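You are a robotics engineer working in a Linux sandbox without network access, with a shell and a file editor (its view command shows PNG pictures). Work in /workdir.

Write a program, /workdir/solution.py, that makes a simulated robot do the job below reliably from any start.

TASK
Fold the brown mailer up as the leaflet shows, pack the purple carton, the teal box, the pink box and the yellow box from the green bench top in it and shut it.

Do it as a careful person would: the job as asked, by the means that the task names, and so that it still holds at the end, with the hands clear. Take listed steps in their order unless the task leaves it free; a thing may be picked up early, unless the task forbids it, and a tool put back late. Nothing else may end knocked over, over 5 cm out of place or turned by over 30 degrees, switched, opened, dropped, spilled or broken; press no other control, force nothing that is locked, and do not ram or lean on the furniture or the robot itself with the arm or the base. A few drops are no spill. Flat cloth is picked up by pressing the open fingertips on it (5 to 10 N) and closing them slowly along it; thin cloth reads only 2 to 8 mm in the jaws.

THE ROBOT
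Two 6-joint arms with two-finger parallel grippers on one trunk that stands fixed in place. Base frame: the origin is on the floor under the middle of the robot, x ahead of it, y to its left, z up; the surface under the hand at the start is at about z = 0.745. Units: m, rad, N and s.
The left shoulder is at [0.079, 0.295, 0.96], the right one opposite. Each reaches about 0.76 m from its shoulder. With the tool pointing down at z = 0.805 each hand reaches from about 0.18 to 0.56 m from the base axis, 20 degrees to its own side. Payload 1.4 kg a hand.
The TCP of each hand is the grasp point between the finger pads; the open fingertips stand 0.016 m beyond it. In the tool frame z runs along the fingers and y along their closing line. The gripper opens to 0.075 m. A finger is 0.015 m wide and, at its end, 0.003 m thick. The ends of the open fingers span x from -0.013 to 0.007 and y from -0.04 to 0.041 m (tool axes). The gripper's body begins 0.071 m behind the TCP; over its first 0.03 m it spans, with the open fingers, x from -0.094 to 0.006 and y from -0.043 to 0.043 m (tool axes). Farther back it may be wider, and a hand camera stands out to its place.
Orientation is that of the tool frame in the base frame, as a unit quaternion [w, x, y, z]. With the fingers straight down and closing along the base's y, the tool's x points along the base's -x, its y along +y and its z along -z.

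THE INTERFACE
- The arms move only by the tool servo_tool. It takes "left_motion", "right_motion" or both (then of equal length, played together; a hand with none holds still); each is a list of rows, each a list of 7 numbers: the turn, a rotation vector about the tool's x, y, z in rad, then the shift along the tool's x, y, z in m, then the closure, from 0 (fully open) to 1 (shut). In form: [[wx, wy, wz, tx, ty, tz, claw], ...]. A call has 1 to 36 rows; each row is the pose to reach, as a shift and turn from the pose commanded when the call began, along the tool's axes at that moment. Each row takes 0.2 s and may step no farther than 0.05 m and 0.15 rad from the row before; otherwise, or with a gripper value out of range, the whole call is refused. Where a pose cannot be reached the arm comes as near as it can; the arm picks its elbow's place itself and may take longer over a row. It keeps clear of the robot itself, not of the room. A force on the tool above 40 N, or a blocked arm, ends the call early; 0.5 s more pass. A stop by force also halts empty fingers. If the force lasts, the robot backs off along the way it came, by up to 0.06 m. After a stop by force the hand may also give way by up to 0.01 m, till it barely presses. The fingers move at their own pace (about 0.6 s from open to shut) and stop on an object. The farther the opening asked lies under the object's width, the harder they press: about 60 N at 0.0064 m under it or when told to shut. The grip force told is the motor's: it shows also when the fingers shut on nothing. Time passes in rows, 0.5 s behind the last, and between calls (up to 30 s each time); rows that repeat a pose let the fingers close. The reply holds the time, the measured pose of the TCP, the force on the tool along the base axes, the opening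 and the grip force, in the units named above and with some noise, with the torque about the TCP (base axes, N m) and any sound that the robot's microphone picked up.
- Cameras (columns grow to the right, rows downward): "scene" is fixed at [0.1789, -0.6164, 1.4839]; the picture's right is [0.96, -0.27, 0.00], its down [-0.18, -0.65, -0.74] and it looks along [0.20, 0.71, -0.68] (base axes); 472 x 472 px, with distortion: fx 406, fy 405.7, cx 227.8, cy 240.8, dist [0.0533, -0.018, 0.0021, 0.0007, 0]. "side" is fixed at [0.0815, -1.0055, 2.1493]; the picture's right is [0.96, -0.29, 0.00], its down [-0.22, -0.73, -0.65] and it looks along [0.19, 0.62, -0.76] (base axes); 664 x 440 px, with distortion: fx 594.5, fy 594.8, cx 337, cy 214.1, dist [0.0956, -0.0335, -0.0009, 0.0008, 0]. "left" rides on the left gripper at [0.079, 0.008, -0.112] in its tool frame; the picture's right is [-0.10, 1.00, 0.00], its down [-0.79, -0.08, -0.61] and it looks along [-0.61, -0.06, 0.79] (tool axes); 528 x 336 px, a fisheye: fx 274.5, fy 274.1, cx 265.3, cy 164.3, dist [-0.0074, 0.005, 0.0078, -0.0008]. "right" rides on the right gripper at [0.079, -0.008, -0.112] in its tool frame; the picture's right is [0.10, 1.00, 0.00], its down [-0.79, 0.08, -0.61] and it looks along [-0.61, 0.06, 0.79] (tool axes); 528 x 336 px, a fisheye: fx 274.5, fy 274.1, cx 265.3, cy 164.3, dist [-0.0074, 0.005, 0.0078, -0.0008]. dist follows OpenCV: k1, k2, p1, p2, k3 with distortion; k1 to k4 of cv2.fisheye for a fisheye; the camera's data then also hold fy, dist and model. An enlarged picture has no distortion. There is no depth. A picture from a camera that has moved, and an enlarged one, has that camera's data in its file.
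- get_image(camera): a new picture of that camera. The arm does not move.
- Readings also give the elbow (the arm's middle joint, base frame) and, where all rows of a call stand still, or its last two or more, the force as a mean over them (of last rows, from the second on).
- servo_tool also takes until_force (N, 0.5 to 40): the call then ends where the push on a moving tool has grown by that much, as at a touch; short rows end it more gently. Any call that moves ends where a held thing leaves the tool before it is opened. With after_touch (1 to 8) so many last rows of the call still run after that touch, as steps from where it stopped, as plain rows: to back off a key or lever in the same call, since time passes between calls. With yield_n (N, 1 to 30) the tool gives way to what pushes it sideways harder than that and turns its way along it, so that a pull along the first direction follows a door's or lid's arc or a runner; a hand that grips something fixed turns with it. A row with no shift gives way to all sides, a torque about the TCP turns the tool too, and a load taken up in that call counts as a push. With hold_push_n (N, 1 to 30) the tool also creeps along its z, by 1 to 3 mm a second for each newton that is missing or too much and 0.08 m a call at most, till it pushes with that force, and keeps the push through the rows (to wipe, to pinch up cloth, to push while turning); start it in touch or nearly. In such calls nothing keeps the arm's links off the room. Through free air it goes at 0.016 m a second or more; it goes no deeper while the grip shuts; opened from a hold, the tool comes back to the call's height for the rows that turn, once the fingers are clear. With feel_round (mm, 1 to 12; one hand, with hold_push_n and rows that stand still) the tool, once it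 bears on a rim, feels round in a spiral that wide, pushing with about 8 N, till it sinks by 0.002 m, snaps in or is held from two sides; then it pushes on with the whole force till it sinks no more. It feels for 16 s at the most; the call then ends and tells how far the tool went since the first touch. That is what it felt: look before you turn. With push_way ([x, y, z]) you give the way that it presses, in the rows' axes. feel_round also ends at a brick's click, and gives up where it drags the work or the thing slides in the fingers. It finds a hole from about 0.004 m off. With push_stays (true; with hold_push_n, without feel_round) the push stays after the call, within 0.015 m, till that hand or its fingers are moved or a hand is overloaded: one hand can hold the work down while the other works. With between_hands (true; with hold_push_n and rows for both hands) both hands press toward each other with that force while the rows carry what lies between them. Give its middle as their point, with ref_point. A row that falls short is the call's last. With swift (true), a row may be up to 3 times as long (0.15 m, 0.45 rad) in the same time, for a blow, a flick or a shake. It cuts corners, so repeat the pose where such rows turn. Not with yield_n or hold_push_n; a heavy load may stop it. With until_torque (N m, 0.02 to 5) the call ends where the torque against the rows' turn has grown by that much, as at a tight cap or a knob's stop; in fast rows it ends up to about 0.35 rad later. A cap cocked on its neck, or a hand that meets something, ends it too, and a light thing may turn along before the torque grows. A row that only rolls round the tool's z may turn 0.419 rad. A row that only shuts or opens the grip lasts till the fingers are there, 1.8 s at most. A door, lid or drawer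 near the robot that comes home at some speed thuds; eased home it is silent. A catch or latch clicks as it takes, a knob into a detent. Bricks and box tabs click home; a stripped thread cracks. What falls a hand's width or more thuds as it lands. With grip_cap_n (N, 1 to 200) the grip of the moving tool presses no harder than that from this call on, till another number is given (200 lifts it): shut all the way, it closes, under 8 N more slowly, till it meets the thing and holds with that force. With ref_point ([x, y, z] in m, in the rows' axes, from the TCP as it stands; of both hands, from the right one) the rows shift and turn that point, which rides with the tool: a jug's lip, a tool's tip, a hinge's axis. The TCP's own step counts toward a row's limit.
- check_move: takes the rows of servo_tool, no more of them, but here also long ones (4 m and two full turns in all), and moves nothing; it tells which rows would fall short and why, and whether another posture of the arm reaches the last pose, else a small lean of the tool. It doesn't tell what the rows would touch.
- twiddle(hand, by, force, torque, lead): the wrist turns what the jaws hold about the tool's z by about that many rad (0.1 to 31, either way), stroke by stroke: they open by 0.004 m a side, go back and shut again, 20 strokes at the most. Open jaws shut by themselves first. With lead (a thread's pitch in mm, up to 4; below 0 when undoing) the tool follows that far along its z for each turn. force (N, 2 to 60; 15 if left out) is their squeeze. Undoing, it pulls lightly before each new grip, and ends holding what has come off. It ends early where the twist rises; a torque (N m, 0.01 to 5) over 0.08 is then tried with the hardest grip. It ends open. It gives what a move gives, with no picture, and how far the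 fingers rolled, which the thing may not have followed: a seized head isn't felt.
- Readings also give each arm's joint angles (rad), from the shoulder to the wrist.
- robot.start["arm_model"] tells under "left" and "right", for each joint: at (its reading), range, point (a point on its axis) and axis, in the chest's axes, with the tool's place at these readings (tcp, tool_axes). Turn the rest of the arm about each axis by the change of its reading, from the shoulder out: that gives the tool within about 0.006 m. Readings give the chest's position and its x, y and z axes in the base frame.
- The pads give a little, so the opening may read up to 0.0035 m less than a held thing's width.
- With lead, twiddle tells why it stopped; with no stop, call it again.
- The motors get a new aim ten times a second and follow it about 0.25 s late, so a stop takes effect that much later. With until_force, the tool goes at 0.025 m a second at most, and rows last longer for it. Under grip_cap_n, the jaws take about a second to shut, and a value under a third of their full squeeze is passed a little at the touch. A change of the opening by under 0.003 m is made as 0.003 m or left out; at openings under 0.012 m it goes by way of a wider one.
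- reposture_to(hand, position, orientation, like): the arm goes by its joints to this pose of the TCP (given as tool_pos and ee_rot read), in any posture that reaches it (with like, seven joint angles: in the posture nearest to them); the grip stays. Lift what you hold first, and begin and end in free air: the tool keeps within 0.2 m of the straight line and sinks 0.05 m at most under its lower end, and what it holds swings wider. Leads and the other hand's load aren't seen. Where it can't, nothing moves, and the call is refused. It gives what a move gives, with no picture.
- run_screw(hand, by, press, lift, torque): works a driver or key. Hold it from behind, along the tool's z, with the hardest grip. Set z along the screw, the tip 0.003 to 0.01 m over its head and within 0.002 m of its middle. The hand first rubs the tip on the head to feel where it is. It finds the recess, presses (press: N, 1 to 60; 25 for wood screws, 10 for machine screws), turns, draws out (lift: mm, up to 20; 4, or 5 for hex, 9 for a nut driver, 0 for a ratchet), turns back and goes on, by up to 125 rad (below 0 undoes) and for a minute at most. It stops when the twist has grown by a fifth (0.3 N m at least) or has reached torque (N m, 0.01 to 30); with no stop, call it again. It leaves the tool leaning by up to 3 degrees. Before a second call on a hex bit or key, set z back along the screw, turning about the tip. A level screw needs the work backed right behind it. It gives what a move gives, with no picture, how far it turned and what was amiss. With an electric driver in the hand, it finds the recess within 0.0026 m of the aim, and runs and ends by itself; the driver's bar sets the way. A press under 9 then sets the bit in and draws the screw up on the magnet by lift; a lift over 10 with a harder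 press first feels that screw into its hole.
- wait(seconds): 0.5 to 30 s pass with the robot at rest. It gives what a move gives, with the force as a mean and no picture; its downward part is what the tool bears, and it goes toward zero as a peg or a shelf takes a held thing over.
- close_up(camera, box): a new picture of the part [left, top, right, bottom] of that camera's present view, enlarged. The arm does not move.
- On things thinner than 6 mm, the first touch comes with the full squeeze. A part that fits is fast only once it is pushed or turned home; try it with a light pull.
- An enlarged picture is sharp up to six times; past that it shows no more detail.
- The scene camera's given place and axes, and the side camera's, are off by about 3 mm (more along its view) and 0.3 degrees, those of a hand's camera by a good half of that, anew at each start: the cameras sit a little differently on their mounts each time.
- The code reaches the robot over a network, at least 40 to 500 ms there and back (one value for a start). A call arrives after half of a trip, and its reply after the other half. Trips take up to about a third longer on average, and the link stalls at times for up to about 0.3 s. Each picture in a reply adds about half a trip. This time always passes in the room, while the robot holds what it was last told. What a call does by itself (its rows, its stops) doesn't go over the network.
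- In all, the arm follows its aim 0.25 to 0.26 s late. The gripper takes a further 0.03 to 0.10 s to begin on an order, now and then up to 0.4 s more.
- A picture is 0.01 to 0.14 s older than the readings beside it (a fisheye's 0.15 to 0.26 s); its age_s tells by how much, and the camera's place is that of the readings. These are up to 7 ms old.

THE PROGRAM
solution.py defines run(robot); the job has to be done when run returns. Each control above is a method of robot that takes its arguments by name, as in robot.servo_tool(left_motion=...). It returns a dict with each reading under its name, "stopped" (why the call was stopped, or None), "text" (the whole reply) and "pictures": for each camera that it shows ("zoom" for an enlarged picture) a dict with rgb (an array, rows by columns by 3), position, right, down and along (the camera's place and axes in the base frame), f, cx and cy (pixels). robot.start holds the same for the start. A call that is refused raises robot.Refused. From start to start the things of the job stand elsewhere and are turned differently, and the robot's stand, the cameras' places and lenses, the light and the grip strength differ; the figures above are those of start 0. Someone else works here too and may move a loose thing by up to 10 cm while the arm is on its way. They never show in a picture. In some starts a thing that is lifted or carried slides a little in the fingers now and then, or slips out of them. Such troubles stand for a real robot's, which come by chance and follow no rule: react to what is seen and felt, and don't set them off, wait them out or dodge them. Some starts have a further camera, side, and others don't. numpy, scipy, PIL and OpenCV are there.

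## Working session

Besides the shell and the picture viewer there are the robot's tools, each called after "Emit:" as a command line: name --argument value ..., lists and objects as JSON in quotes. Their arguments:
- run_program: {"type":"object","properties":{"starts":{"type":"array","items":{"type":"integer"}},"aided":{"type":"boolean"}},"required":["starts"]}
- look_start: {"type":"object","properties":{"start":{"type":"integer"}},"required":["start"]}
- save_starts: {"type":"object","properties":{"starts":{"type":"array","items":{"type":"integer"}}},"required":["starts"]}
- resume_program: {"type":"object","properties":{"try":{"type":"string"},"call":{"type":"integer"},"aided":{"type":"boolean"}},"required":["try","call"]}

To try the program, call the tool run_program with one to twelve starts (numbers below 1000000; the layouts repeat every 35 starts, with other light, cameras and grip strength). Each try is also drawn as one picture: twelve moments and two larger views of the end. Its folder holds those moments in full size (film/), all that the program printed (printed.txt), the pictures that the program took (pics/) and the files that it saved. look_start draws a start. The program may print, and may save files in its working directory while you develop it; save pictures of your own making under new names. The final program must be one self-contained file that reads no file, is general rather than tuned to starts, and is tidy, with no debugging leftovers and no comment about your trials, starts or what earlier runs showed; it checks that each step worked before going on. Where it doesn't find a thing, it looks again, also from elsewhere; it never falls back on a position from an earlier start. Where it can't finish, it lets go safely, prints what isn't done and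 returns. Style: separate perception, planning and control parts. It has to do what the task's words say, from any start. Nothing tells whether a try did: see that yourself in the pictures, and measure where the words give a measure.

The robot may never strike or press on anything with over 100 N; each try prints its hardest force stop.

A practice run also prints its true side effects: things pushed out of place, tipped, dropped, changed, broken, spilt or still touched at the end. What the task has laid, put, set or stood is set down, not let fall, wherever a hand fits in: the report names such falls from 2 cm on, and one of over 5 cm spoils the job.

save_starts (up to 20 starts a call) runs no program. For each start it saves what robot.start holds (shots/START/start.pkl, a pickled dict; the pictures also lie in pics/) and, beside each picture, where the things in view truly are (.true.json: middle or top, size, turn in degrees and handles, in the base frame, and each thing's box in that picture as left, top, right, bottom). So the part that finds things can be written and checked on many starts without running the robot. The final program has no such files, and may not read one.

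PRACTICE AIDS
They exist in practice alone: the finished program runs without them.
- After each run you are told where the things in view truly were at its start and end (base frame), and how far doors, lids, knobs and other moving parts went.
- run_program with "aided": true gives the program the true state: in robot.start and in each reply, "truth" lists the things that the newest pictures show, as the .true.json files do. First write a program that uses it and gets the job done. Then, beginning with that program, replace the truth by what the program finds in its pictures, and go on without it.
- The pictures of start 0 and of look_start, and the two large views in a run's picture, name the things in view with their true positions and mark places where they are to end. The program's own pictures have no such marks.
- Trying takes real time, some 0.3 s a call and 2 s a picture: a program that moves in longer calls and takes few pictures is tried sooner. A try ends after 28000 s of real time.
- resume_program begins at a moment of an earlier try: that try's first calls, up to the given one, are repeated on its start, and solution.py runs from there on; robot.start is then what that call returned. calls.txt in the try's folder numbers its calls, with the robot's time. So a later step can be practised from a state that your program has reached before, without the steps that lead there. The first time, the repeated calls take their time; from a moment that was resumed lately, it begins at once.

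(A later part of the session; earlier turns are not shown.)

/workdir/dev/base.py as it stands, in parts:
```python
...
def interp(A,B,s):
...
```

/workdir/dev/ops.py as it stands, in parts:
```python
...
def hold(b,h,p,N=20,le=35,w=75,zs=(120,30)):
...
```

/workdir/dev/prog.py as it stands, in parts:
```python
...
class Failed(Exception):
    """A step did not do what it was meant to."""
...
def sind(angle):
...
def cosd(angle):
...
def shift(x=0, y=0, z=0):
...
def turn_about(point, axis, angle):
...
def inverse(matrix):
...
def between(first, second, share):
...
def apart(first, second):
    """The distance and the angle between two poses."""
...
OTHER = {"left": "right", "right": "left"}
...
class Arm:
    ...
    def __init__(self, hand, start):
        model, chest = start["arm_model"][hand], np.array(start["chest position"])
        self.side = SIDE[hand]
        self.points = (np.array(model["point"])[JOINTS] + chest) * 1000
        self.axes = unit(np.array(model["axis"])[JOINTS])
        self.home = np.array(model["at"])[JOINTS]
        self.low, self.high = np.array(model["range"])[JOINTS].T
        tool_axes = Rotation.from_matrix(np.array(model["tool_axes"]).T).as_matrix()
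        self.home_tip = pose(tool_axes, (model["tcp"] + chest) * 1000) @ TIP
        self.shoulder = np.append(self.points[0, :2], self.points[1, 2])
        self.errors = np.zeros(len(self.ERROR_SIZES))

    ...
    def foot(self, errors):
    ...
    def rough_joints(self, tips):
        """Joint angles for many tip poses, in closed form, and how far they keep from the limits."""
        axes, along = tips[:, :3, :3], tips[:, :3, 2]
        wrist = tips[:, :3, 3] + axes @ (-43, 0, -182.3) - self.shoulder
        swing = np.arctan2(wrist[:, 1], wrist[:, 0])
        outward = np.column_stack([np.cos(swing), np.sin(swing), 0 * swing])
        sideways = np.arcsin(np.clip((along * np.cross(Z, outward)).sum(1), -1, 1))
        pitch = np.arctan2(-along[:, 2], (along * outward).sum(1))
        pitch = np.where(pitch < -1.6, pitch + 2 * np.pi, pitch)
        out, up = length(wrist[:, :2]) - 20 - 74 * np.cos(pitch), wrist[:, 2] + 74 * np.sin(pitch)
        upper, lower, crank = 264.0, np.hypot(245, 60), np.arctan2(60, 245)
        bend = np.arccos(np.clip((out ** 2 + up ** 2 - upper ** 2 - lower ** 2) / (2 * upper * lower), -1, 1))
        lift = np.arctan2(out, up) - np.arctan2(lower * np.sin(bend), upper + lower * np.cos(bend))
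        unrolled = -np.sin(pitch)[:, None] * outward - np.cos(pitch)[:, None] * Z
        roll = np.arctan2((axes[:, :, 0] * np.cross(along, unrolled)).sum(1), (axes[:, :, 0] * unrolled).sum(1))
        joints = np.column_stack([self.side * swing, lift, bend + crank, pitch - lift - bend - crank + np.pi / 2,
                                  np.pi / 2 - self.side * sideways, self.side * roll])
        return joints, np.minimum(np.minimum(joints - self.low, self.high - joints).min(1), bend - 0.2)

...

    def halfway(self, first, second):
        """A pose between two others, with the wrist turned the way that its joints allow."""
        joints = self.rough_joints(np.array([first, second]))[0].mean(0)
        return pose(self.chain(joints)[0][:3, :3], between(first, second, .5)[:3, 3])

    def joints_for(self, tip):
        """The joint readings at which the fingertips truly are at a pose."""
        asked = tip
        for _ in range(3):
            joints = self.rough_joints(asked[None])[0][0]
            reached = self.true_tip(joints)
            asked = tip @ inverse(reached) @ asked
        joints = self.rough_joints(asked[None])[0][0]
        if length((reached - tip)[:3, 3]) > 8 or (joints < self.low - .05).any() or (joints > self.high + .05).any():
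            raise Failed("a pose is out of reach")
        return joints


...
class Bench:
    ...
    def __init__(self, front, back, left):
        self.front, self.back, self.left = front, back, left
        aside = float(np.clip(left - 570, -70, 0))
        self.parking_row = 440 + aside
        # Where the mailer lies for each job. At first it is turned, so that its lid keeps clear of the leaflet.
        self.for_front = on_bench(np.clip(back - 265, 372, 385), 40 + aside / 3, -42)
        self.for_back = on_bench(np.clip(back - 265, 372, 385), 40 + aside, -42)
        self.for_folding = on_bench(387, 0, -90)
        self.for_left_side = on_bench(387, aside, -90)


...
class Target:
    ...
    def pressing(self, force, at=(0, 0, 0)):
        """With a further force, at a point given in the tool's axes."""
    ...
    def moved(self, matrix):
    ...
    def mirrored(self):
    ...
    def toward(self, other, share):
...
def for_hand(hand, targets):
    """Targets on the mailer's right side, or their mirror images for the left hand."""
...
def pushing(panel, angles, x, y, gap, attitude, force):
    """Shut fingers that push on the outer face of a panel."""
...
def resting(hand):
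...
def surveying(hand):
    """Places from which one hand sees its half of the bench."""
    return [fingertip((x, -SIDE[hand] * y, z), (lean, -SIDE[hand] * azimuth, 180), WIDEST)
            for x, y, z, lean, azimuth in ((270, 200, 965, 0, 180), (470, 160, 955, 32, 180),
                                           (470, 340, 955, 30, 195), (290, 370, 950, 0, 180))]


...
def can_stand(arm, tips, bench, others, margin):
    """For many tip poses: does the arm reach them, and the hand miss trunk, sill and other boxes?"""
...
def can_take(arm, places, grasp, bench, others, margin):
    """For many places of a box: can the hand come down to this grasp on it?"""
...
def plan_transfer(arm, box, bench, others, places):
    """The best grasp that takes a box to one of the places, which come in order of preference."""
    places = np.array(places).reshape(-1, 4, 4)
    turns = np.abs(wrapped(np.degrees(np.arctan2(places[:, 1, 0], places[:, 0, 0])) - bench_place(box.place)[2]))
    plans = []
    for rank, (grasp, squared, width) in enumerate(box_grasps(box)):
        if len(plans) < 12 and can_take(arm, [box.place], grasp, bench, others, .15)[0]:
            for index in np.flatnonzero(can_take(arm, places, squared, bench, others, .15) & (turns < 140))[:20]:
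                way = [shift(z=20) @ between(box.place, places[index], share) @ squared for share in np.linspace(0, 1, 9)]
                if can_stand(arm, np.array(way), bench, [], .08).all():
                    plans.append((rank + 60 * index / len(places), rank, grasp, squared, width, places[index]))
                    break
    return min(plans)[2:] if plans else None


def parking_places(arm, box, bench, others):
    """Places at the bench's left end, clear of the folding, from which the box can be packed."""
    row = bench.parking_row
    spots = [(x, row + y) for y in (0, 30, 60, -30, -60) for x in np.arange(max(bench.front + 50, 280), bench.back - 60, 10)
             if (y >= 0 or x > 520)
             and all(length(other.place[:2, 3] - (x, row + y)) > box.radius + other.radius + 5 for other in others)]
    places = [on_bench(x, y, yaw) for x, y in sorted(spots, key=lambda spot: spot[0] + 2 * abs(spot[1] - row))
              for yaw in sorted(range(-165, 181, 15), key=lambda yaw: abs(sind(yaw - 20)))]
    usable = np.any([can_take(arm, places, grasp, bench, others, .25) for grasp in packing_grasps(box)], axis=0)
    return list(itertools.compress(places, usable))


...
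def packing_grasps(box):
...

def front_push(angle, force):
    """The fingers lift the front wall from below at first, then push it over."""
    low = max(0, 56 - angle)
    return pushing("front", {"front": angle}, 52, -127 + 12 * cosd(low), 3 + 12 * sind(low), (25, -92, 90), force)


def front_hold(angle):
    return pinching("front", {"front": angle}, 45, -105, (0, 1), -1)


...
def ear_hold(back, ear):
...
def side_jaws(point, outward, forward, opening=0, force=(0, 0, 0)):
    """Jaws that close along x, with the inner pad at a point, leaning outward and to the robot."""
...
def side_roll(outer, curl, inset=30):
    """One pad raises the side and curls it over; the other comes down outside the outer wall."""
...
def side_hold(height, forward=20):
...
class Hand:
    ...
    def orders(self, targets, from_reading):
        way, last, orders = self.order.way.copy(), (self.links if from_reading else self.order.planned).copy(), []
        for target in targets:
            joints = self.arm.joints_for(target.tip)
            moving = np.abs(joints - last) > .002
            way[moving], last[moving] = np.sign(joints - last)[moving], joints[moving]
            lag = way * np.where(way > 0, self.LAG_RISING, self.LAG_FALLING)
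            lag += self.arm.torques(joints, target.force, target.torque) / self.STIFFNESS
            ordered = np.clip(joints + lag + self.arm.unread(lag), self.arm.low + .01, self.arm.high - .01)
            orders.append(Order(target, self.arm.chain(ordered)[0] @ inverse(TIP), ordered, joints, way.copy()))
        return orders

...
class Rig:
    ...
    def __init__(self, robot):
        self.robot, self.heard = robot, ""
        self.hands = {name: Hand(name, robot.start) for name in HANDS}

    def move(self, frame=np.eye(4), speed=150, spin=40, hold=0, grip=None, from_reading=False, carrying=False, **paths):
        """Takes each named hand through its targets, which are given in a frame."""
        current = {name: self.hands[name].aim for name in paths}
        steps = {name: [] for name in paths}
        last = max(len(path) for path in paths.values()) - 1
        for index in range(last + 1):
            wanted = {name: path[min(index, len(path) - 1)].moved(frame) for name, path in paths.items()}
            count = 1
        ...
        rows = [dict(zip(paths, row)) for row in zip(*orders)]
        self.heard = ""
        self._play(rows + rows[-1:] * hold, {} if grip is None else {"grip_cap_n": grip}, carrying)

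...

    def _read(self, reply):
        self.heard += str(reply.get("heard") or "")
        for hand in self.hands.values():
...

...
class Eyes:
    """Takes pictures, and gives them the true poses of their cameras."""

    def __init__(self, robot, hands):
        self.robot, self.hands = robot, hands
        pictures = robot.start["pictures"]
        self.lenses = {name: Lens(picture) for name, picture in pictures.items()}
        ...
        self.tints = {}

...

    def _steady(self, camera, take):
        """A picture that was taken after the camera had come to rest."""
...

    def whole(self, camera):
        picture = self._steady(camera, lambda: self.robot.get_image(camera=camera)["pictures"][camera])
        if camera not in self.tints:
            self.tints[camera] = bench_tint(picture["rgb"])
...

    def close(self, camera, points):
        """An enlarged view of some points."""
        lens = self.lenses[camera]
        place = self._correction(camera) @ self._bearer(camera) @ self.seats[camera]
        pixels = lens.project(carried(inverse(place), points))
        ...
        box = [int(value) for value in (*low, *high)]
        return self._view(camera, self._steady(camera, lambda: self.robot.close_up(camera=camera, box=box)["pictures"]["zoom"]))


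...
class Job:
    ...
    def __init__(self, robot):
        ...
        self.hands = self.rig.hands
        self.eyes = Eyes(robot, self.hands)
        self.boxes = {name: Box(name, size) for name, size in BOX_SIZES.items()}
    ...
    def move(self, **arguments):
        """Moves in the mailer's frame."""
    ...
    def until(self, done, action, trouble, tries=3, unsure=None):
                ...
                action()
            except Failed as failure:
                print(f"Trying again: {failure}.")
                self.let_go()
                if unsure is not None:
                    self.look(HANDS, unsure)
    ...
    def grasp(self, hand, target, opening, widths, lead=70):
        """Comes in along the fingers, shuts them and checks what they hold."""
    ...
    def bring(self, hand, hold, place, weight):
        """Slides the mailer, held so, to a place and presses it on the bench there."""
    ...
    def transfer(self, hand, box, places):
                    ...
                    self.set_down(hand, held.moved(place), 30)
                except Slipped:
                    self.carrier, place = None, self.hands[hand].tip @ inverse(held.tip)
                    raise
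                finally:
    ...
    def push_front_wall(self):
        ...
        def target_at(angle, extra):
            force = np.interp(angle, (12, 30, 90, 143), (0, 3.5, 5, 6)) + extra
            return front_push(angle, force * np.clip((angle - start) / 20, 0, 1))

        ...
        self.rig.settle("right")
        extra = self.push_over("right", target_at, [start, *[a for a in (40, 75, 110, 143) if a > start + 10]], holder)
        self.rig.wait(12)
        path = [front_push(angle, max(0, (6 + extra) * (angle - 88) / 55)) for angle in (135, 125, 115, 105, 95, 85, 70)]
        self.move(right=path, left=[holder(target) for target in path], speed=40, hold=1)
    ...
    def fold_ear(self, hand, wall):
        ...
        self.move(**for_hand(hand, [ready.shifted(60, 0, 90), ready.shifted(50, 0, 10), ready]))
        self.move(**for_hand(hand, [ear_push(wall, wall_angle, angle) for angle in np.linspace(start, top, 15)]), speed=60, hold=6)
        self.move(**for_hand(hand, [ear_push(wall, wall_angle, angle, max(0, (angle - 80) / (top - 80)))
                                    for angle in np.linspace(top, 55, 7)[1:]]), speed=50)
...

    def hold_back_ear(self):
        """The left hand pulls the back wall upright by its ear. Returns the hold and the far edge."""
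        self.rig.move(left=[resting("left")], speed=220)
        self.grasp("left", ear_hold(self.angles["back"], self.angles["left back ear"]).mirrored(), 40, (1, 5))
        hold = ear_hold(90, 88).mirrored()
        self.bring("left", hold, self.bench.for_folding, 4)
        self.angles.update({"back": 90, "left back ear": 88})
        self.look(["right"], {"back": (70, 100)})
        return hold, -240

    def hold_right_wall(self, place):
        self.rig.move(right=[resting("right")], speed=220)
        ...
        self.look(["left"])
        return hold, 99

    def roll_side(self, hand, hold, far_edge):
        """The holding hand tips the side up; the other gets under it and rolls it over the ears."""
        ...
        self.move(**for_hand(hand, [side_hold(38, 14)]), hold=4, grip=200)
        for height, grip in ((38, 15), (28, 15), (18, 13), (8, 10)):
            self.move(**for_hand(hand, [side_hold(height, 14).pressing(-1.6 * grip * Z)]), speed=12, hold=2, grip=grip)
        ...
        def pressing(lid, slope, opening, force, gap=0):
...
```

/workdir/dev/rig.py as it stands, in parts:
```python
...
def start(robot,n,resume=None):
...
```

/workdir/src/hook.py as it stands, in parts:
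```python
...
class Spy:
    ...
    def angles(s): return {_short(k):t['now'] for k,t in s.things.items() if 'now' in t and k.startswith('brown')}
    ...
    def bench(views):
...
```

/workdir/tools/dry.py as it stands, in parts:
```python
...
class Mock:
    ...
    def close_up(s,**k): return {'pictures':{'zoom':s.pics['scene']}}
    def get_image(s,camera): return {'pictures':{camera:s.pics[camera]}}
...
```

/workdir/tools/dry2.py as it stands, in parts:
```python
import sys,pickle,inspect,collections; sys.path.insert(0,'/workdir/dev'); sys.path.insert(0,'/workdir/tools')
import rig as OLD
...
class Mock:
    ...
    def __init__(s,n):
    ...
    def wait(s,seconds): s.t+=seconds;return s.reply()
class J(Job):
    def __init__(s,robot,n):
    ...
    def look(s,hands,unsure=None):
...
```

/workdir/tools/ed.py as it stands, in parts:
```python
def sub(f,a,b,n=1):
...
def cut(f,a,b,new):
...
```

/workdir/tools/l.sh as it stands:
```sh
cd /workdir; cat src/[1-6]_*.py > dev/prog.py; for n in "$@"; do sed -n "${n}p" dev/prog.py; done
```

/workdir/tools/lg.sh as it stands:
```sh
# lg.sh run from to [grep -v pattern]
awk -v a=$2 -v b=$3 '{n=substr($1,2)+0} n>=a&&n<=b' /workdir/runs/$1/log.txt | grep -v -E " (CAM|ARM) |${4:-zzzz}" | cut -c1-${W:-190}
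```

View /workdir/runs/069_start24/film/10_631s.png

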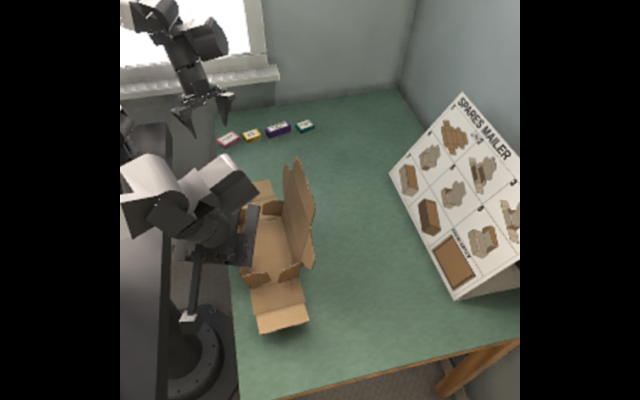

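```bash
cd /workdir; W=170 sh tools/lg.sh 069_start24 180 240 "grasp|release"; grep -E "flat|outer |135|165" runs/050_start24/log.txt | sed 's/.*|//' | cut -c1-260 | head
```

```text
#180 384s turn_back_wall r(50 -62 50)e(3 -1 -3)w2.4 | M(383 35 4 -42 1)
#181 386s turn_back_wall r(82 -44 136)e(2 3 1)w2.4 | f=72 M(405 35 99 -43 25)
#182 391s turn_back_wall l(-108 111 116)e(1 1 2) | 
#183 393s shut l(-108 111 116)e(3 4 1)w2.0 | f=75 M(404 34 102 -43 24)
#186 408s turn_back_wall l(-52 120 34)e(-1 -12 5)r(-0 -2 -3)F(0 0 -5)w2.2 | b=137 M(413 35 2 -87 1)
#188 428s turn_back_wall l(-118 63 50)e(6 4 7)F(0 0 -1)w2.0 | b=87 Lwing=-2 M(428 36 2 -84 1)
#190 437s raise_back_wall l(-164 -99 230)e(-1 1 1) r(206 -112 230)e(-1 2 3) | 
#195 437s LOOK raise_back_wall d(-0.3 -0.8 -0.7) f=74/75 b=79/87 mis 0.014 0.4s 
#195 437s == STEP fold the ears in | 
#196 445s hold_front_wall r(292 -151 180)e(1 -1 -2) | 
#200 454s shut r(65 -66 26)e(2 1 -1)w2.0 | 
#201 456s bring r(94 -108 29)e(-3 6 2)w2.0 | f=87 M(391 3 5 -89 2)
#202 458s bring r(65 -59 27)e(-3 -5 -2)F(0 0 -14)w2.0 | f=90 b=77 M(384 -2 2 -89 0)
#205 458s LOOK fold_ears d(-1.2 0.7 -0.8) b=77/77 mis 0.004 0.1s 
#206 464s fold_ear l(-135 -74 20)e(0 -1 -4) | 
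#207 469s fold_ear l(-63 -34 20)e(2 -5 -1)F(1 -1 -0) | Lfe=164
#208 472s fold_ear l(-122 -29 20)e(-1 -3 -1) | Lfe=90
#209 474s fold_ear l(-192 -29 100)e(1 11 3) | 
#210 480s fold_ear l(-135 78 17)e(2 2 7) | 
#211 486s fold_ear l(-63 41 27)e(-1 2 2)F(1 1 -0) | b=64 Lbe=141
#212 489s fold_ear l(-122 33 26)e(1 3 2) | Lbe=77
#213 491s fold_ear l(-192 33 106)e(-1 2 -1) | 
#214 494s fold_ears l(-263 -89 180)e(1 3 1) | 
#216 504s fold_ears l(-198 -73 230)e(-0 -0 1) r(172 -68 230)e(0 1 3) | 
#220 504s LOOK fold_ears d(-0.6 -0.3 -0.2) f=81/91 b=66/65 Lfe=105/90 Lbe=87/77 mis 0.006 0.6s !! OFF
#221 511s hold_front_wall l(-265 -91 180)e(-0 -0 -4) | 
#223 517s shut l(-65 -63 27)e(3 -1 -0)w2.0 | 
#224 519s bring l(-66 -59 29)e(5 8 1)w2.0 | f=86 M(395 -4 4 -89 2)
#225 521s bring l(-65 -59 27)e(5 3 0)F(0 0 -14)w2.0 | f=89 M(389 -2 2 -90 0)
#229 521s LOOK fold_ears d(0.6 -1.3 0.0) b=66/67 mis 0.003 0.1s 
#230 527s fold_ear r(135 -74 20)e(-3 -8 -3) | 
#231 532s fold_ear r(63 -34 20)e(-3 -2 -0)F(-1 -1 -0) | Rfe=162
#232 536s fold_ear r(122 -29 20)e(2 0 -1) | Rfe=89
#233 538s fold_ear r(192 -29 100)e(-3 2 4) | 
#234 544s fold_ear r(135 81 13)e(-0 0 2) | Rbe=4
#235 549s fold_ear r(63 46 30)e(0 4 -0)F(-1 1 -1) | Rbe=144 b=63
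#236 552s fold_ear r(122 38 30)e(-1 2 2) | Rbe=78
#237 555s fold_ear r(192 38 110)e(-0 1 -3) | 
#238 558s fold_ears r(265 -84 180)e(-2 2 4) | 
#240 568s fold_ears l(-200 -77 230)e(-0 -1 2) r(170 -71 230)e(-1 2 6) | 
 [0.4, -0.012, 0.748] -84.0 1 back=85.4 Lback_ear=83.6 Lfront_ear=84.3 Linner=0.8 Llid_wing=-1.3 Louter=1.0 Lwall_top=1.0 Rinner=6.7 Router=12.9 Rwall_top=7.4
 [0.4, -0.01, 0.746] -85.0 0 Lback_ear=83.9 Lfront_ear=84.2 Llid_wing=-1.3 Louter=0.6 Lwall_top=1.0 Rback_ear=89.5 Rfront_ear=89.5 Rinner=32.0 Router=89.8 Rwall_top=65.3
```

```bash
cd /workdir; W=190 sh tools/lg.sh 069_start0 120 400 "grasp|release|travel|BOX|set_down|transfer|stroke" | head -70
```

```text
#179 272s lift_front_edge r(153 -281 180)e(1 -3 -3) | 
#180 276s lift_front_edge l(61 -97 16)e(0 -5 0) | 
#181 277s lift_front_edge l(61 -97 8)e(3 -5 2) | 
#182 278s lift_front_edge l(61 -97 7)e(1 1 1) | 
#183 280s lift_front_edge l(61 -97 -1)e(4 -0 4)F(0 0 -18) | 
#184 282s lift_front_edge l(61 -95 -1)e(4 -2 4)F(0 0 -18)w68.8 | 
#185 285s lift_front_edge l(61 -87 19)e(4 -3 3)F(0 0 -14) | f=3
#186 287s lift_front_edge l(61 -91 13)e(4 -4 4)F(0 0 -18) | 
#187 290s lift_front_edge l(61 -97 72)e(-2 -4 -5) | 
#188 293s raise_front_wall l(-160 63 230)e(-1 -0 2) r(97 -202 230)e(1 0 3) | 
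#192 293s LOOK raise_front_wall d(-0.8 -0.3 0.5) f=3/4 mis 0.007 0.3s 
#193 297s lift_front_edge r(155 -280 180)e(-0 -1 -3) | 
#194 300s lift_front_edge l(61 -97 16)e(0 -6 -1) | 
#195 301s lift_front_edge l(61 -97 8)e(4 -4 1) | 
#196 302s lift_front_edge l(61 -97 7)e(-1 1 -0) | 
#197 305s lift_front_edge l(61 -97 -1)e(3 1 4)F(0 0 -18) | 
#198 307s lift_front_edge l(61 -95 -1)e(3 -2 4)F(0 0 -18)w67.0 | 
#199 309s lift_front_edge l(61 -87 19)e(2 -4 5)F(0 0 -14) | f=36
#200 312s lift_front_edge l(61 -90 12)e(3 -5 5)F(0 0 -18) | f=23
#201 314s lift_front_edge l(61 -97 72)e(-2 -3 -4) | f=13
#202 318s raise_front_wall l(-159 63 230)e(0 -1 1) r(100 -202 230)e(-1 0 3) | 
#206 318s LOOK raise_front_wall d(1.8 -0.5 0.2) f=12/13 mis 0.009 0.2s 
#207 322s push_front_wall l(-25 32 25)e(-3 -1 0) r(154 -278 180)e(-1 -1 -2) | 
#208 325s push_front_wall l(-25 32 1)e(3 -0 1)F(0 0 -20) | 
#209 330s push_front_wall r(52 -141 29)e(0 -8 -6) | 
#210 331s push_front_wall r(52 -141 7)e(-1 -2 -3) | 
#211 332s push_front_wall r(52 -141 7)e(-1 3 2) | 
#212 333s push_front_wall r(52 -141 7)e(-0 -7 -3) | 
#213 335s push_over l(-25 32 1)e(2 -1 1)F(-0 -1 -20) r(52 -107 32)e(0 -12 -4)F(0 2 3) | f=30
#214 337s push_over l(-25 32 1)e(2 -0 1)F(-0 -3 -20) r(52 -78 54)e(-0 9 7)F(0 5 1) | f=84
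#215 339s push_over l(-25 32 1)e(2 -0 1)F(-0 -3 -20) r(52 -44 56)e(-4 20 12)r(4 1 2)F(-0 5 -2) | f=52
#216 341s push_over l(-25 32 1)e(3 0 1)F(0 -1 -20) r(52 -17 39)e(-5 4 -2)F(-0 2 -2) | 
#218 357s push_front_wall l(-25 32 1)e(2 -0 0)F(0 0 -20) r(52 -82 53)e(-2 2 1) | 
#219 362s push_front_wall r(154 -278 180)e(0 -0 -0) | 
#220 364s push_front_wall l(-25 32 111)e(7 2 1) | 
#221 367s raise_front_wall l(-162 64 230)e(-0 -1 3) r(98 -200 230)e(-0 -0 2) | 
#225 367s LOOK raise_front_wall d(1.1 0.9 0.6) f=49/52 mis 0.010 0.2s 
#226 372s push_front_wall l(-25 32 25)e(-4 -4 -3) r(153 -281 180)e(-1 -1 -2) | 
#227 374s push_front_wall l(-25 32 1)e(1 -2 0)F(0 0 -20) | 
#228 380s push_front_wall r(52 -121 62)e(-0 -4 -5) | 
#229 381s push_front_wall r(52 -121 40)e(-1 0 -2) | 
#230 382s push_front_wall r(52 -121 40)e(-1 1 -1) | 
#231 384s push_over l(-25 32 1)e(2 -2 1)F(-0 -3 -20) r(52 -78 54)e(-4 31 20)r(7 -0 2)F(0 4 1) | 
#232 386s push_over l(-25 32 1)e(3 -2 1)F(-0 -1 -20) r(52 -44 56)e(-4 15 6)r(3 0 2)F(0 2 -1) | 
#233 388s push_over l(-25 32 1)e(3 -1 2)F(-0 -1 -20) r(52 -17 39)e(-4 3 -3)F(0 2 -2) | 
#235 404s push_front_wall l(-25 32 1)e(1 -2 1)F(0 0 -20) r(52 -82 53)e(0 0 -1) | 
#236 408s push_front_wall r(153 -281 180)e(2 -2 -1) | 
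#237 411s push_front_wall l(-25 32 111)e(6 1 2) | 
#238 414s raise_front_wall l(-160 64 230)e(-0 -1 2) r(97 -202 230)e(-0 0 1) | 
#242 414s LOOK raise_front_wall d(1.1 0.9 0.5) f=49/52 mis 0.008 0.2s 
#243 419s push_front_wall l(-25 32 25)e(-2 -4 -1) r(153 -280 180)e(-1 -1 -4) | 
#244 421s push_front_wall l(-25 32 1)e(3 -2 1)F(0 0 -20) | 
#245 426s push_front_wall r(52 -121 62)e(-1 -5 -4) | 
#246 428s push_front_wall r(52 -121 40)e(-3 0 -1) | 
#247 429s push_front_wall r(52 -121 40)e(0 3 4) | 
#248 430s push_front_wall r(52 -121 40)e(-1 -2 -2) | 
#249 432s push_over l(-25 32 1)e(2 -2 1)F(-0 -3 -20) r(52 -78 54)e(-2 32 22)r(7 -0 1)F(-0 4 1) | 
#250 434s push_over l(-25 32 1)e(2 -2 1)F(0 -1 -20) r(52 -44 56)e(-3 14 6)r(3 0 1)F(-0 2 -1) | 
#251 435s push_over l(-25 32 1)e(2 -2 1)F(0 -1 -20) r(52 -17 39)e(-4 3 -3)F(0 2 -2) | 
#253 451s push_front_wall l(-25 32 1)e(3 -2 2)F(0 0 -20) r(52 -82 53)e(-0 1 0) | 
#254 456s push_front_wall r(153 -280 180)e(1 -2 -1) | 
#255 459s push_front_wall l(-25 32 111)e(4 -1 1) | 
#256 462s raise_front_wall l(-161 63 230)e(-0 -0 1) r(98 -202 230)e(1 1 2) | 
#261 462s LOOK raise_front_wall d(0.8 1.1 0.5) f=49/52 mis 0.009 0.2s 
#262 467s push_front_wall l(-25 32 25)e(-4 -4 -1) r(154 -280 180)e(-2 -2 -3) | 
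#263 469s push_front_wall l(-25 32 1)e(2 -2 1)F(0 0 -20) | 
#264 474s push_front_wall r(52 -121 62)e(-4 -7 -4) | 
#265 476s push_front_wall r(52 -121 40)e(-5 -0 -2) | 
#266 477s push_front_wall r(52 -121 40)e(-2 3 3) | 
#267 478s push_front_wall r(52 -121 40)e(-2 -1 -2) | 
```

```bash
cd /workdir; cat tools/ed.py; cat > /tmp/e1.py <<'EOF'
import sys; sys.path.insert(0,'/workdir/tools')
from ed import *
# 1: rest before pictures
sub(5,'''        self.robot, self.heard = robot, ""
''','''        self.robot, self.heard, self.still = robot, "", False
''')
sub(5,'''    def _read(self, reply):
''','''    def come_to_rest(self):
        """Waits until the hands have stopped swinging."""
        for _ in range(0 if self.still else 3):
            before = [hand.tcp for hand in self.hands.values()]
            self.wait(.5)
            if all(apart(tcp, hand.tcp)[0] < 1 for tcp, hand in zip(before, self.hands.values())):
                break
        self.still = True

    def _read(self, reply):
''')
sub(5,'''        self.heard = ""
        self._play''','''        self.heard, self.still = "", False
        self._play''')
sub(5,'''    def __init__(self, robot, hands):
        self.robot, self.hands = robot, hands
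        pictures = robot.start["pictures"]''','''    def __init__(self, rig):
        self.rig, self.robot, self.hands = rig, rig.robot, rig.hands
        pictures = self.robot.start["pictures"]''')
cut(5,'    def _steady(','    def whole(','')
sub(5,'''        picture = self._steady(camera, lambda: self.robot.get_image(camera=camera)["pictures"][camera])
''','''        self.rig.come_to_rest()
        picture = self.robot.get_image(camera=camera)["pictures"][camera]
''')
sub(5,'''        lens = self.lenses[camera]
''','''        self.rig.come_to_rest()
        lens = self.lenses[camera]
''')
sub(5,'self._steady(camera, lambda: self.robot.close_up(camera=camera, box=box)["pictures"]["zoom"]))','self.robot.close_up(camera=camera, box=box)["pictures"]["zoom"])')
sub(6,'Eyes(robot, self.hands)','Eyes(self.rig)')
# 2, 3: limits and margins
sub(2,'''        tool_axes = Rotation''','''        self.low[2] = max(self.low[2], .4)      # the elbow is never stretched out straight
        tool_axes = Rotation''')
sub(5,'self.arm.low + .01, self.arm.high - .01','self.arm.low + .02, self.arm.high - .02')
sub(2,'"""Joint angles for many tip poses, in closed form, and how far they keep from the limits."""','"""Joint angles for many tip poses, in closed form."""')
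cut(2,'        joints = np.column_stack([self.side * swing','    def halfway','''        return np.column_stack([self.side * swing, lift, bend + crank, pitch - lift - bend - crank + np.pi / 2,
                                np.pi / 2 - self.side * sideways, self.side * roll])

    def margins(self, tips):
        """For many tip poses, how far the joints keep from their limits."""
        joints = self.rough_joints(inverse(self.foot(self.errors)) @ np.array(tips)) - self.errors[:6]
        return np.minimum(joints - self.low, self.high - joints).min(1)

''')
sub(2,'self.rough_joints(np.array([first, second]))[0].mean(0)','self.rough_joints(np.array([first, second])).mean(0)')
sub(2,'self.rough_joints(asked[None])[0][0]','self.rough_joints(asked[None])[0]',0)
sub(4,'''                way = [shift(z=20) @ between(box.place, places[index], share) @ squared for share in np.linspace(0, 1, 9)]
                if can_stand(arm, np.array(way), bench, [], .08).all():''','''                way = [shift(z=40) @ between(box.place @ squared, places[index] @ squared, share)
                       for share in np.linspace(0, 1, 9)]
                if can_stand(arm, np.array(way), bench, [], .12).all():''')
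sub(6,'''                except Slipped:
                    self.carrier, place = None, self.hands[hand].tip @ inverse(held.tip)
                    raise''','''                except Failed as failure:
                    self.carrier = None if isinstance(failure, Slipped) else self.carrier
                    place = self.hands[hand].tip @ inverse(held.tip)
                    raise''')
# 4: parking
sub(2,'np.clip(left - 570, -70, 0)','np.clip(left - 570, -100, 0)')
sub(4,'np.arange(max(bench.front + 50, 280), bench.back - 60, 10)','np.arange(max(bench.front + 50, 280), bench.back + 50, 10)')
sub(4,'''    usable = np.any([can_take(arm, places, grasp, bench, others, .25) for grasp in packing_grasps(box)], axis=0)
    return list(itertools.compress(places, usable))''','''    for margin in (.25, .12):
        usable = np.any([can_take(arm, places, grasp, bench, others, margin) for grasp in packing_grasps(box)], axis=0)
        if usable.sum() > 5:
            break
    return list(itertools.compress(places, usable))''')
sub(4,'''((270, 200, 965, 0, 180), (470, 160, 955, 32, 180),
                                           (470, 340, 955, 30, 195), (290, 370, 950, 0, 180))''','''((285, 200, 950, -15, 180), (470, 160, 955, 32, 180),
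                                           (470, 340, 955, 30, 195), (285, 350, 935, -18, 180))''')
# 5: front push
cut(4,'def front_push','def front_hold','''def front_push(angle, force):
    """The fingers lift the front wall by its edge at first, then push it over well below that."""
    low, inset = max(0, 56 - angle), np.interp(angle, (20, 50, 75, 130), (12, 26, 31, 23))
    return pushing("front", {"front": angle}, 52, -127 + inset * cosd(low), 3 + inset * sind(low), (25, -92, 90), force)


''')
sub(6,'''            force = np.interp(angle, (12, 30, 90, 143), (0, 3.5, 5, 6)) + extra
            return front_push(angle, force * np.clip((angle - start) / 20, 0, 1))''','''            force = np.interp(angle, (30, 55, 75, 143), (3.5, 3.5, 5.5, 6.5)) + extra
            return front_push(angle, force * np.clip((angle - start) / (10 + .8 * start), 0, 1))''')
sub(6,'[a for a in (40, 75, 110, 143) if a > start + 10]','[a for a in (40, 65, 85, 105, 125, 143) if a > start + 10]')
sub(6,'(6 + extra) * (angle - 88) / 55','(6.5 + extra) * (angle - 88) / 55')
# 6: ears and sides
sub(6,'''np.linspace(start, top, 15)]), speed=60, hold=6)
''','''np.linspace(start, top, 15)]), speed=60)
        self.rig.wait(12 if wall == "back" else 2)
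''')
cut(6,'    def hold_back_ear','    def hold_right_wall','''    def hold_back_ear(self):
        """The left hand holds the back wall by its ear. Returns that hold, the upright one and the far edge."""
        self.rig.move(left=[resting("left")], speed=220)
        self.grasp("left", ear_hold(self.angles["back"], self.angles["left back ear"]).mirrored(), 40, (1, 5))
        leaning_back, upright = [ear_hold(back, 95).mirrored() for back in (74, 90)]
        self.bring("left", leaning_back, self.bench.for_folding, 4)
        self.angles.update({"back": 74, "left back ear": 92})
        self.look(["right"], {"back": (55, 100)})
        return leaning_back, upright, -240

''')
sub(6,'        return hold, 99','        return hold, hold, 99')
cut(6,'    def roll_side(self','        for height, grip in','''    def roll_side(self, hand, hold, last_hold, far_edge):
        """The holding hand tips the side up; the other gets under it and rolls it over the ears."""
        holder = OTHER[hand]
        tipped = turn_about(far_edge * X, Y, np.sign(far_edge) * np.degrees(56 / (242 + abs(far_edge))))
        self.move(**{holder: [hold, hold.moved(tipped)]},
                  **for_hand(hand, [side_jaws(np.array([275, -10, height]), 60, 0) for height in (90, 14)]))
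        self.move(**for_hand(hand, [side_jaws(np.array([215, -10, 14]), 60, 0)]), speed=80, hold=1)
        self.move(**{holder: [hold, hold.pressing(-9 * Z)]}, **for_hand(hand, [side_roll(18, 6)]), speed=50, hold=1)
        self.move(**{holder: [hold.toward(last_hold, share).pressing(-9 * Z) for share in (0, 0, .5, 1)]},
                  **for_hand(hand, [side_roll(outer, outer * 8 / 15 - 1) for outer in range(30, 91, 15)]), speed=60, hold=1)
        self.move(**for_hand(hand, [side_roll(90, curl, np.interp(curl, (48, 90, 120, 165), (30, 42, 42, 20)))
                                    for curl in (60, 75, 90, 105, 120, 135, 145, 155, 165)]), speed=60, hold=1)
        self.move(**for_hand(hand, [side_hold(38, 14)]), hold=4, grip=200)
        if not 6.5 < self.hands[hand].width < 14:
            raise Failed(f"the {hand} side wall is not between the fingers")
''')
EOF
python3 /tmp/e1.py; grep -n "rough_joints" -r tools/*.py src/*.py | cut -c1-140; sh tools/l.sh; cat tools/dry2.py | head -70
```

```text
def sub(f,a,b,n=1):
    f='/workdir/src/'+{1:'1_geometry',2:'2_models',3:'3_perception',4:'4_planning',5:'5_control',6:'6_job',7:'hook'}[f]+'.py'
    s=open(f).read();assert s.count(a)>=1,(f,a);assert n==0 or s.count(a)==n,(s.count(a),a);open(f,'w').write(s.replace(a,b))
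def cut(f,a,b,new):
    f='/workdir/src/'+{1:'1_geometry',2:'2_models',3:'3_perception',4:'4_planning',5:'5_control',6:'6_job',7:'hook'}[f]+'.py'
    s=open(f).read();assert s.count(a)==1,(s.count(a),a);i=s.index(a);j=s.index(b,i+1) if b else len(s);open(f,'w').write(s[:i]+new+s[j:])
tools/dry2.py:87:        q,m=s.rough_joints(tip[None]);raise Failed('reach '+'/'.join(f'{x.function}:{x.lineno}' for x in f[:2])+f' side {s.
tools/q.py:7:    q,m=A[h].rough_joints(np.array([W@t.tip for t in ts]))
tools/q.py:13:    q,m=A[h].rough_joints(np.array([W@t.tip for t in ts]))
tools/q.py:18:    q={h:A[h].rough_joints(np.array([W@t.tip for t in ts]))[0] for h,ts in (('left',L),('right',R))}
src/2_models.py:96:    def rough_joints(self, tips):
src/2_models.py:116:        joints = self.rough_joints(inverse(self.foot(self.errors)) @ np.array(tips)) - self.errors[:6]
src/2_models.py:121:        joints = self.rough_joints(np.array([first, second])).mean(0)
src/2_models.py:128:            joints = self.rough_joints(asked[None])[0]
src/2_models.py:131:        joints = self.rough_joints(asked[None])[0]
import sys,pickle,inspect,collections; sys.path.insert(0,'/workdir/dev'); sys.path.insert(0,'/workdir/tools')
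import rig as OLD
from arm import Kin
from p1 import truth
import prog
from prog import *
class Mock:
    class Refused(Exception): pass
    def __init__(s,n):
        s.start=pickle.load(open(f'/workdir/shots/{n}/start.pkl','rb'));s.kin={h:Kin(s.start['arm_model'][h]) for h in HANDS}
        s.arm={h:Arm(h,s.start) for h in HANDS};s.q={h:np.array(s.start[h+'_joint angles'])[JOINTS] for h in HANDS};s.qc=dict(s.q)
        s.C={h:Hand(h,s.start).tcp for h in HANDS};s.t=0;s.w={h:75 for h in HANDS};s.n=0;s.warn=collections.OrderedDict();s.pics=0
    def reply(s):
        r={'stopped':None,'text':'','heard':'click','t':s.t}
        for h in HANDS:
            T=s.arm[h].chain(s.q[h])[0]@inverse(TIP);w=Rotation.from_matrix(T[:3,:3]).as_quat()
            r.update({h+'_tool_pos':T[:3,3]/1000,h+'_ee_rot':[w[3],*w[:3]],h+'_grip_width':s.w[h]/1000,h+'_joint angles':np.insert(s.q[h],2,0)})
        return r
    def note(s,k,v):
        f=[x for x in inspect.stack(0) if isinstance(x.frame.f_locals.get('self'),Job) and x.function not in('move','until','<lambda>','<dictcomp>')]
        key=(k,'/'.join(f'{x.function}:{x.lineno}' for x in f[:2]));s.warn[key]=min(s.warn.get(key,999),round(float(v),2))
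    def servo_tool(s,**kw):
        hs=[h for h in HANDS if h+'_motion' in kw];C=dict(s.C);s.n+=1;worst={}
        for i in range(len(kw[hs[0]+'_motion'])):
            for h in hs:
                r=kw[h+'_motion'][i];T=C[h]@pose(rotation(r[:3]),np.array(r[3:6])*1000);d,a=apart(s.C[h],T);assert d<=50 and a<=8.59
                s.C[h]=T;Tm=T.copy();Tm[:3,3]/=1000;q,e=s.kin[h].ik(Tm,s.qc[h]);s.qc[h]=q
                s.q[h]=np.clip(s.q[h],q-Hand.LAG_RISING,q+Hand.LAG_FALLING);s.w[h]=75*(1-r[6])
                def W(k,v): worst[k]=min(worst.get(k,999),v)
                if e>1e-3: W('ik '+h,-e*1000)
                m=min((q-s.arm[h].low).min(),(s.arm[h].high-q).min())
                if m<.03: W(f'limit {h} j{np.argmin(np.minimum(q-s.arm[h].low,s.arm[h].high-q))}',m)
                b=OLD.body_gap(s.kin[h],q,s.w[h]/1000)
                if b<0: W('body '+h,b)
                p,rad=OLD.hull(s.kin[h],s.q[h],s.w[h]/1000);lo=((p[:,2]-rad)*1000-745)[np.r_[0:18,23:len(p)]].min()
                if lo<-5: W('low '+h,lo)
                P,R=p*1000,rad*1000;f,_,l=s.bench
                g=(length(np.maximum(np.c_[P[:,0]-f-200,l-50-P[:,1],P[:,2]-912,865-P[:,2]],0))-R).min()
                if g<12: W('sill',g)
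                g=(l+10-P[:,1]-R).min()
                if g<12: W('wall',g)
                for b in s.job.boxes.values() if s.step not in(0,1,6) else ():
                    if not b.packed:
                        g=(length(np.maximum(np.abs(carried(inverse(b.place),P)-Z*b.size[2]/2)-b.size/2,0))-R).min()
                        if g<8: W('box',g)
            c=OLD.clearance(s.kin,s.qc,{h:s.w[h]/1000 for h in HANDS})
            if c<8: W('arms',c)
            s.t+=.2
        for k,v in worst.items(): s.note(k,v)
        s.t+=.9
        return s.reply()
    def wait(s,seconds): s.t+=seconds;return s.reply()
class J(Job):
    def __init__(s,robot,n):
        super().__init__(robot);s.T=truth(n);s.robot=robot;s.n=n
        s.eyes.whole=s.eyes.close=lambda *a:None
        w=s.rig._read
    def survey(s):
        m=s.T['brown mailer'];s.place=on_bench(m['centre'][0]*1000,m['centre'][1]*1000,m['yaw'])
        s.rig.move(**{hand: surveying(hand)[:1] for hand in HANDS}, hold=1)
        for P in zip(*[[watching(h),*calibrating(h,s.place),watching(h),*surveying(h),watching(h),surveying(h)[-1]] for h in HANDS]): s.rig.move(**{h:[p] for h,p in zip(HANDS,P)},speed=200,hold=1)
        p=s.robot.start['pictures'];V=[View(x,camera_pose(x),bench_tint(x['rgb'])) for c,x in p.items() if c not in HANDS]
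        s.bench=Bench(*s.robot.bench)
        for k,b in s.boxes.items():
            t=s.T.get(k) or {'centre':[.5,.45],'yaw':0};b.place=on_bench(t['centre'][0]*1000,t['centre'][1]*1000,t['yaw']+90)
    def look(s,hands,unsure=None):
        away={h:[watching(h)] for h in hands if apart(s.hands[h].aim.tip,watching(h).tip)[0]>1}
        if away: s.rig.move(**away,speed=220,hold=1)
        s.robot.pics+=len(hands)+2
    def locate(s,box,views,near=None): return True
```

```bash
cd /workdir; sed -i 's/q,m=s.rough_joints(tip\[None\])/q,m=s.rough_joints(tip[None]),s.margins([tip])/' tools/dry2.py; sed -i 's/q,m=A\[h\].rough_joints(np.array(\[W@t.tip for t in ts\]))/q,m=A[h].rough_joints(np.array([W@t.tip for t in ts])),A[h].margins([W@t.tip for t in ts])/; s/for t in ts\]))\[0\] for h,ts/for t in ts])) for h,ts/' tools/q.py; sed -n 70,110p tools/dry2.py | cut -c1-220; (time python3 -u tools/dry2.py 21 9 19 22 > /tmp/d1.txt 2>&1 &  python3 -u tools/dry2.py 24 0 25 26 > /tmp/d2.txt 2>&1; wait) 2>&1 | grep real; cut -c1-400 /tmp/d1.txt /tmp/d2.txt
```

```text
    def locate(s,box,views,near=None): return True
    def shut(s,hand,widths): super().shut(hand,(-1,99))
    def pick(s,hand,box,grasp,squared,width):
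        s.robot.said.append(f'{box.name[:2]}{hand[0].upper()}');return super().pick(hand,box,grasp,squared,0)
    def shows_inside(s,box,above):
        prog.search_box=lambda *a:s.place[:3,3];return super().shows_inside(box,above)
    def fold_wing(s,hand):
        try: super().fold_wing(hand)
        except Failed as f:
            if 'wing' not in str(f): raise
    def draw_nearer(s,hand,box): s.robot.said.append('<'+box.colour[0]+'>');super().draw_nearer(hand,box)
BENCH={}
_jf=Arm.joints_for
def jf(s,tip):
    try: return _jf(s,tip)
    except Failed:
        f=[x for x in inspect.stack(0) if isinstance(x.frame.f_locals.get('self'),Job) and x.function not in('move','until','<lambda>','<dictcomp>')]
        q,m=s.rough_joints(tip[None]),s.margins([tip]);raise Failed('reach '+'/'.join(f'{x.function}:{x.lineno}' for x in f[:2])+f' side {s.side} tip {tip[:3,3].round()} z {tip[:3,2].round(2)} q {q[0].round(2)} m {m[0]:.
Arm.joints_for=jf
def one(n,verbose=False):
    r=Mock(n);r.said=[];j=r.job=J(r,n);ts=[];err=''
    V=[View(x,camera_pose(x),bench_tint(x['rgb'])) for c,x in r.start['pictures'].items()];B=measure_bench(V);f,l=B.front,B.left;r.bench=(f,f+490,max(l,500))
    for r.step,(name,step) in enumerate(j.steps()):
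        t=r.t
        try: step()
        except Failed as f: err=f'{name}: {f}';break
        ts.append(round(r.t-t))
        if name.startswith('clear'): r.said.append(' '+' '.join(str(np.round(bench_place(b.place)).astype(int)) for b in j.boxes.values())+' ')
    return n,ts,r.n,err,np.round(r.bench),''.join(r.said),r.warn
if __name__=='__main__':
    from multiprocessing import Pool
    seen={}
    for n,ts,calls,err,bench,said,warn in Pool(2).imap(one,[int(a) for a in sys.argv[1:]] or range(35)):
        print(n,ts,calls,bench,said,err,flush=True)
        for k,v in warn.items(): seen.setdefault(k,[]).append((v,n))
    for k,v in seen.items(): print(k,len(v),sorted(v)[:4])
real	0m37.901s
Trying again: reach travel:1491/draw_nearer:1495 side 1 tip [ 211. -401.  823.] z [ 0.62 -0.45 -0.65] q [ 0.24 -1.16  3.24  0.41  2.19 -0.91] m -0.18.
Trying again: reach travel:1491/draw_nearer:1495 side 1 tip [ 220. -386.  834.] z [ 0.58 -0.42 -0.7 ] q [ 0.28 -0.9   3.11  0.37  2.17 -0.75] m -0.06.
Trying again: reach travel:1491/draw_nearer:1495 side 1 tip [ 220. -386.  834.] z [ 0.58 -0.42 -0.7 ] q [ 0.28 -0.9   3.11  0.37  2.17 -0.75] m -0.06.
Trying again: reach travel:1491/draw_nearer:1495 side 1 tip [ 220. -386.  834.] z [ 0.58 -0.42 -0.7 ] q [ 0.28 -0.9   3.11  0.37  2.17 -0.75] m -0.06.
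Trying again: reach travel:1491/draw_nearer:1495 side 1 tip [ 220. -386.  834.] z [ 0.58 -0.42 -0.7 ] q [ 0.28 -0.9   3.11  0.37  2.17 -0.75] m -0.06.
Trying again: reach travel:1491/draw_nearer:1495 side 1 tip [ 220. -386.  834.] z [ 0.58 -0.42 -0.7 ] q [ 0.28 -0.9   3.11  0.37  2.17 -0.75] m -0.06.
21 [53] 48 [140. 630. 500.] piLyeL<p><p><p><p><p><p> clear the boxes out of the way: the purple carton could not be moved
Trying again: the right side wall is not between the fingers.
Trying again: the right side wall is not between the fingers.
Trying again: the right side wall is not between the fingers.
9 [54, 118, 124, 61, 131] 194 [280. 770. 510.] piLyeLpuRpuLteRteL [530 380  15] [ 620  380 -165] [360 380  15] [440 380  15]  roll the side walls in: the right side wall is not locked
Trying again: the right side wall is not between the fingers.
Trying again: the right side wall is not between the fingers.
Trying again: the right side wall is not between the fingers.
19 [52, 134, 96, 60, 131] 188 [280. 770. 515.] yeLpiLteRteL<p>puRpuL [580 325  15] [520 385  15] [440 385  15] [ 360  385 -165]  roll the side walls in: the right side wall is not locked
Trying again: the right side wall is not between the fingers.
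Trying again: the right side wall is not between the fingers.
Trying again: the right side wall is not between the fingers.
22 [52, 112, 109, 61, 131] 189 [285. 775. 510.] yeLpiLpuRpuLteRteL [505 380  15] [ 595  380 -165] [415 380  15] [335 380  75]  roll the side walls in: the right side wall is not locked
('low left', 'turn_back_wall:1691/attempt:1670') 3 [(-13.97, 22), (-13.93, 9), (-13.68, 19)]
('low left', 'turn_back_wall:1694/attempt:1670') 3 [(-8.34, 9), (-8.34, 22), (-8.12, 19)]
('box', 'fold_ear:1729/attempt:1711') 1 [(7.71, 19)]
Trying again: the right side wall is not between the fingers.
Trying again: the right side wall is not between the fingers.
Trying again: the right side wall is not between the fingers.
Trying again: the right side wall is not between the fingers.
24 [54, 114, 109, 60, 131] 189 [280. 770. 680.] piLyeLpuRpuLteRteL [500 440  15] [590 440  15] [ 330  440 -135] [ 410  440 -165]  roll the side walls in: the right side wall is not locked
Trying again: the right side wall is not between the fingers.
Trying again: the right side wall is not between the fingers.
0 [52, 109, 158, 60, 131] 209 [185. 675. 630.] piLyeLteRteLpuRpuL [ 530  440 -165] [440 440  15] [280 440  60] [ 360  440 -165]  roll the side walls in: the right side wall is not locked
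Trying again: the right side wall is not between the fingers.
Trying again: the right side wall is not between the fingers.
Trying again: the right side wall is not between the fingers.
Trying again: the right side wall is not between the fingers.
Trying again: the right side wall is not between the fingers.
Trying again: the right side wall is not between the fingers.
25 [53, 114, 153, 60, 131] 204 [140. 630. 655.] piLyeLteRteLpuRpuL [490 440  15] [ 360  440 -165] [420 500 -60] [ 280  440 -120]  roll the side walls in: the right side wall is not locked
26 [52, 106, 94, 60, 131] 184 [150. 640. 565.] yeLpiLteRteLpuRpuL [580 375  15] [520 435  15] [440 435  15] [360 435  15]  roll the side walls in: the right side wall is not locked
('low left', 'turn_back_wall:1691/attempt:1670') 4 [(-10.89, 26), (-10.59, 24), (-10.58, 25), (-10.57, 0)]
('low left', 'turn_back_wall:1694/attempt:1670') 4 [(-5.73, 26), (-5.47, 24), (-5.46, 25), (-5.45, 0)]
('sill', 'travel:1491/hover:1506') 1 [(8.03, 25)]
('sill', 'pick:1517/transfer:1544') 1 [(9.53, 25)]
('body right', 'pick:1517/transfer:1544') 1 [(-6.48, 25)]
```

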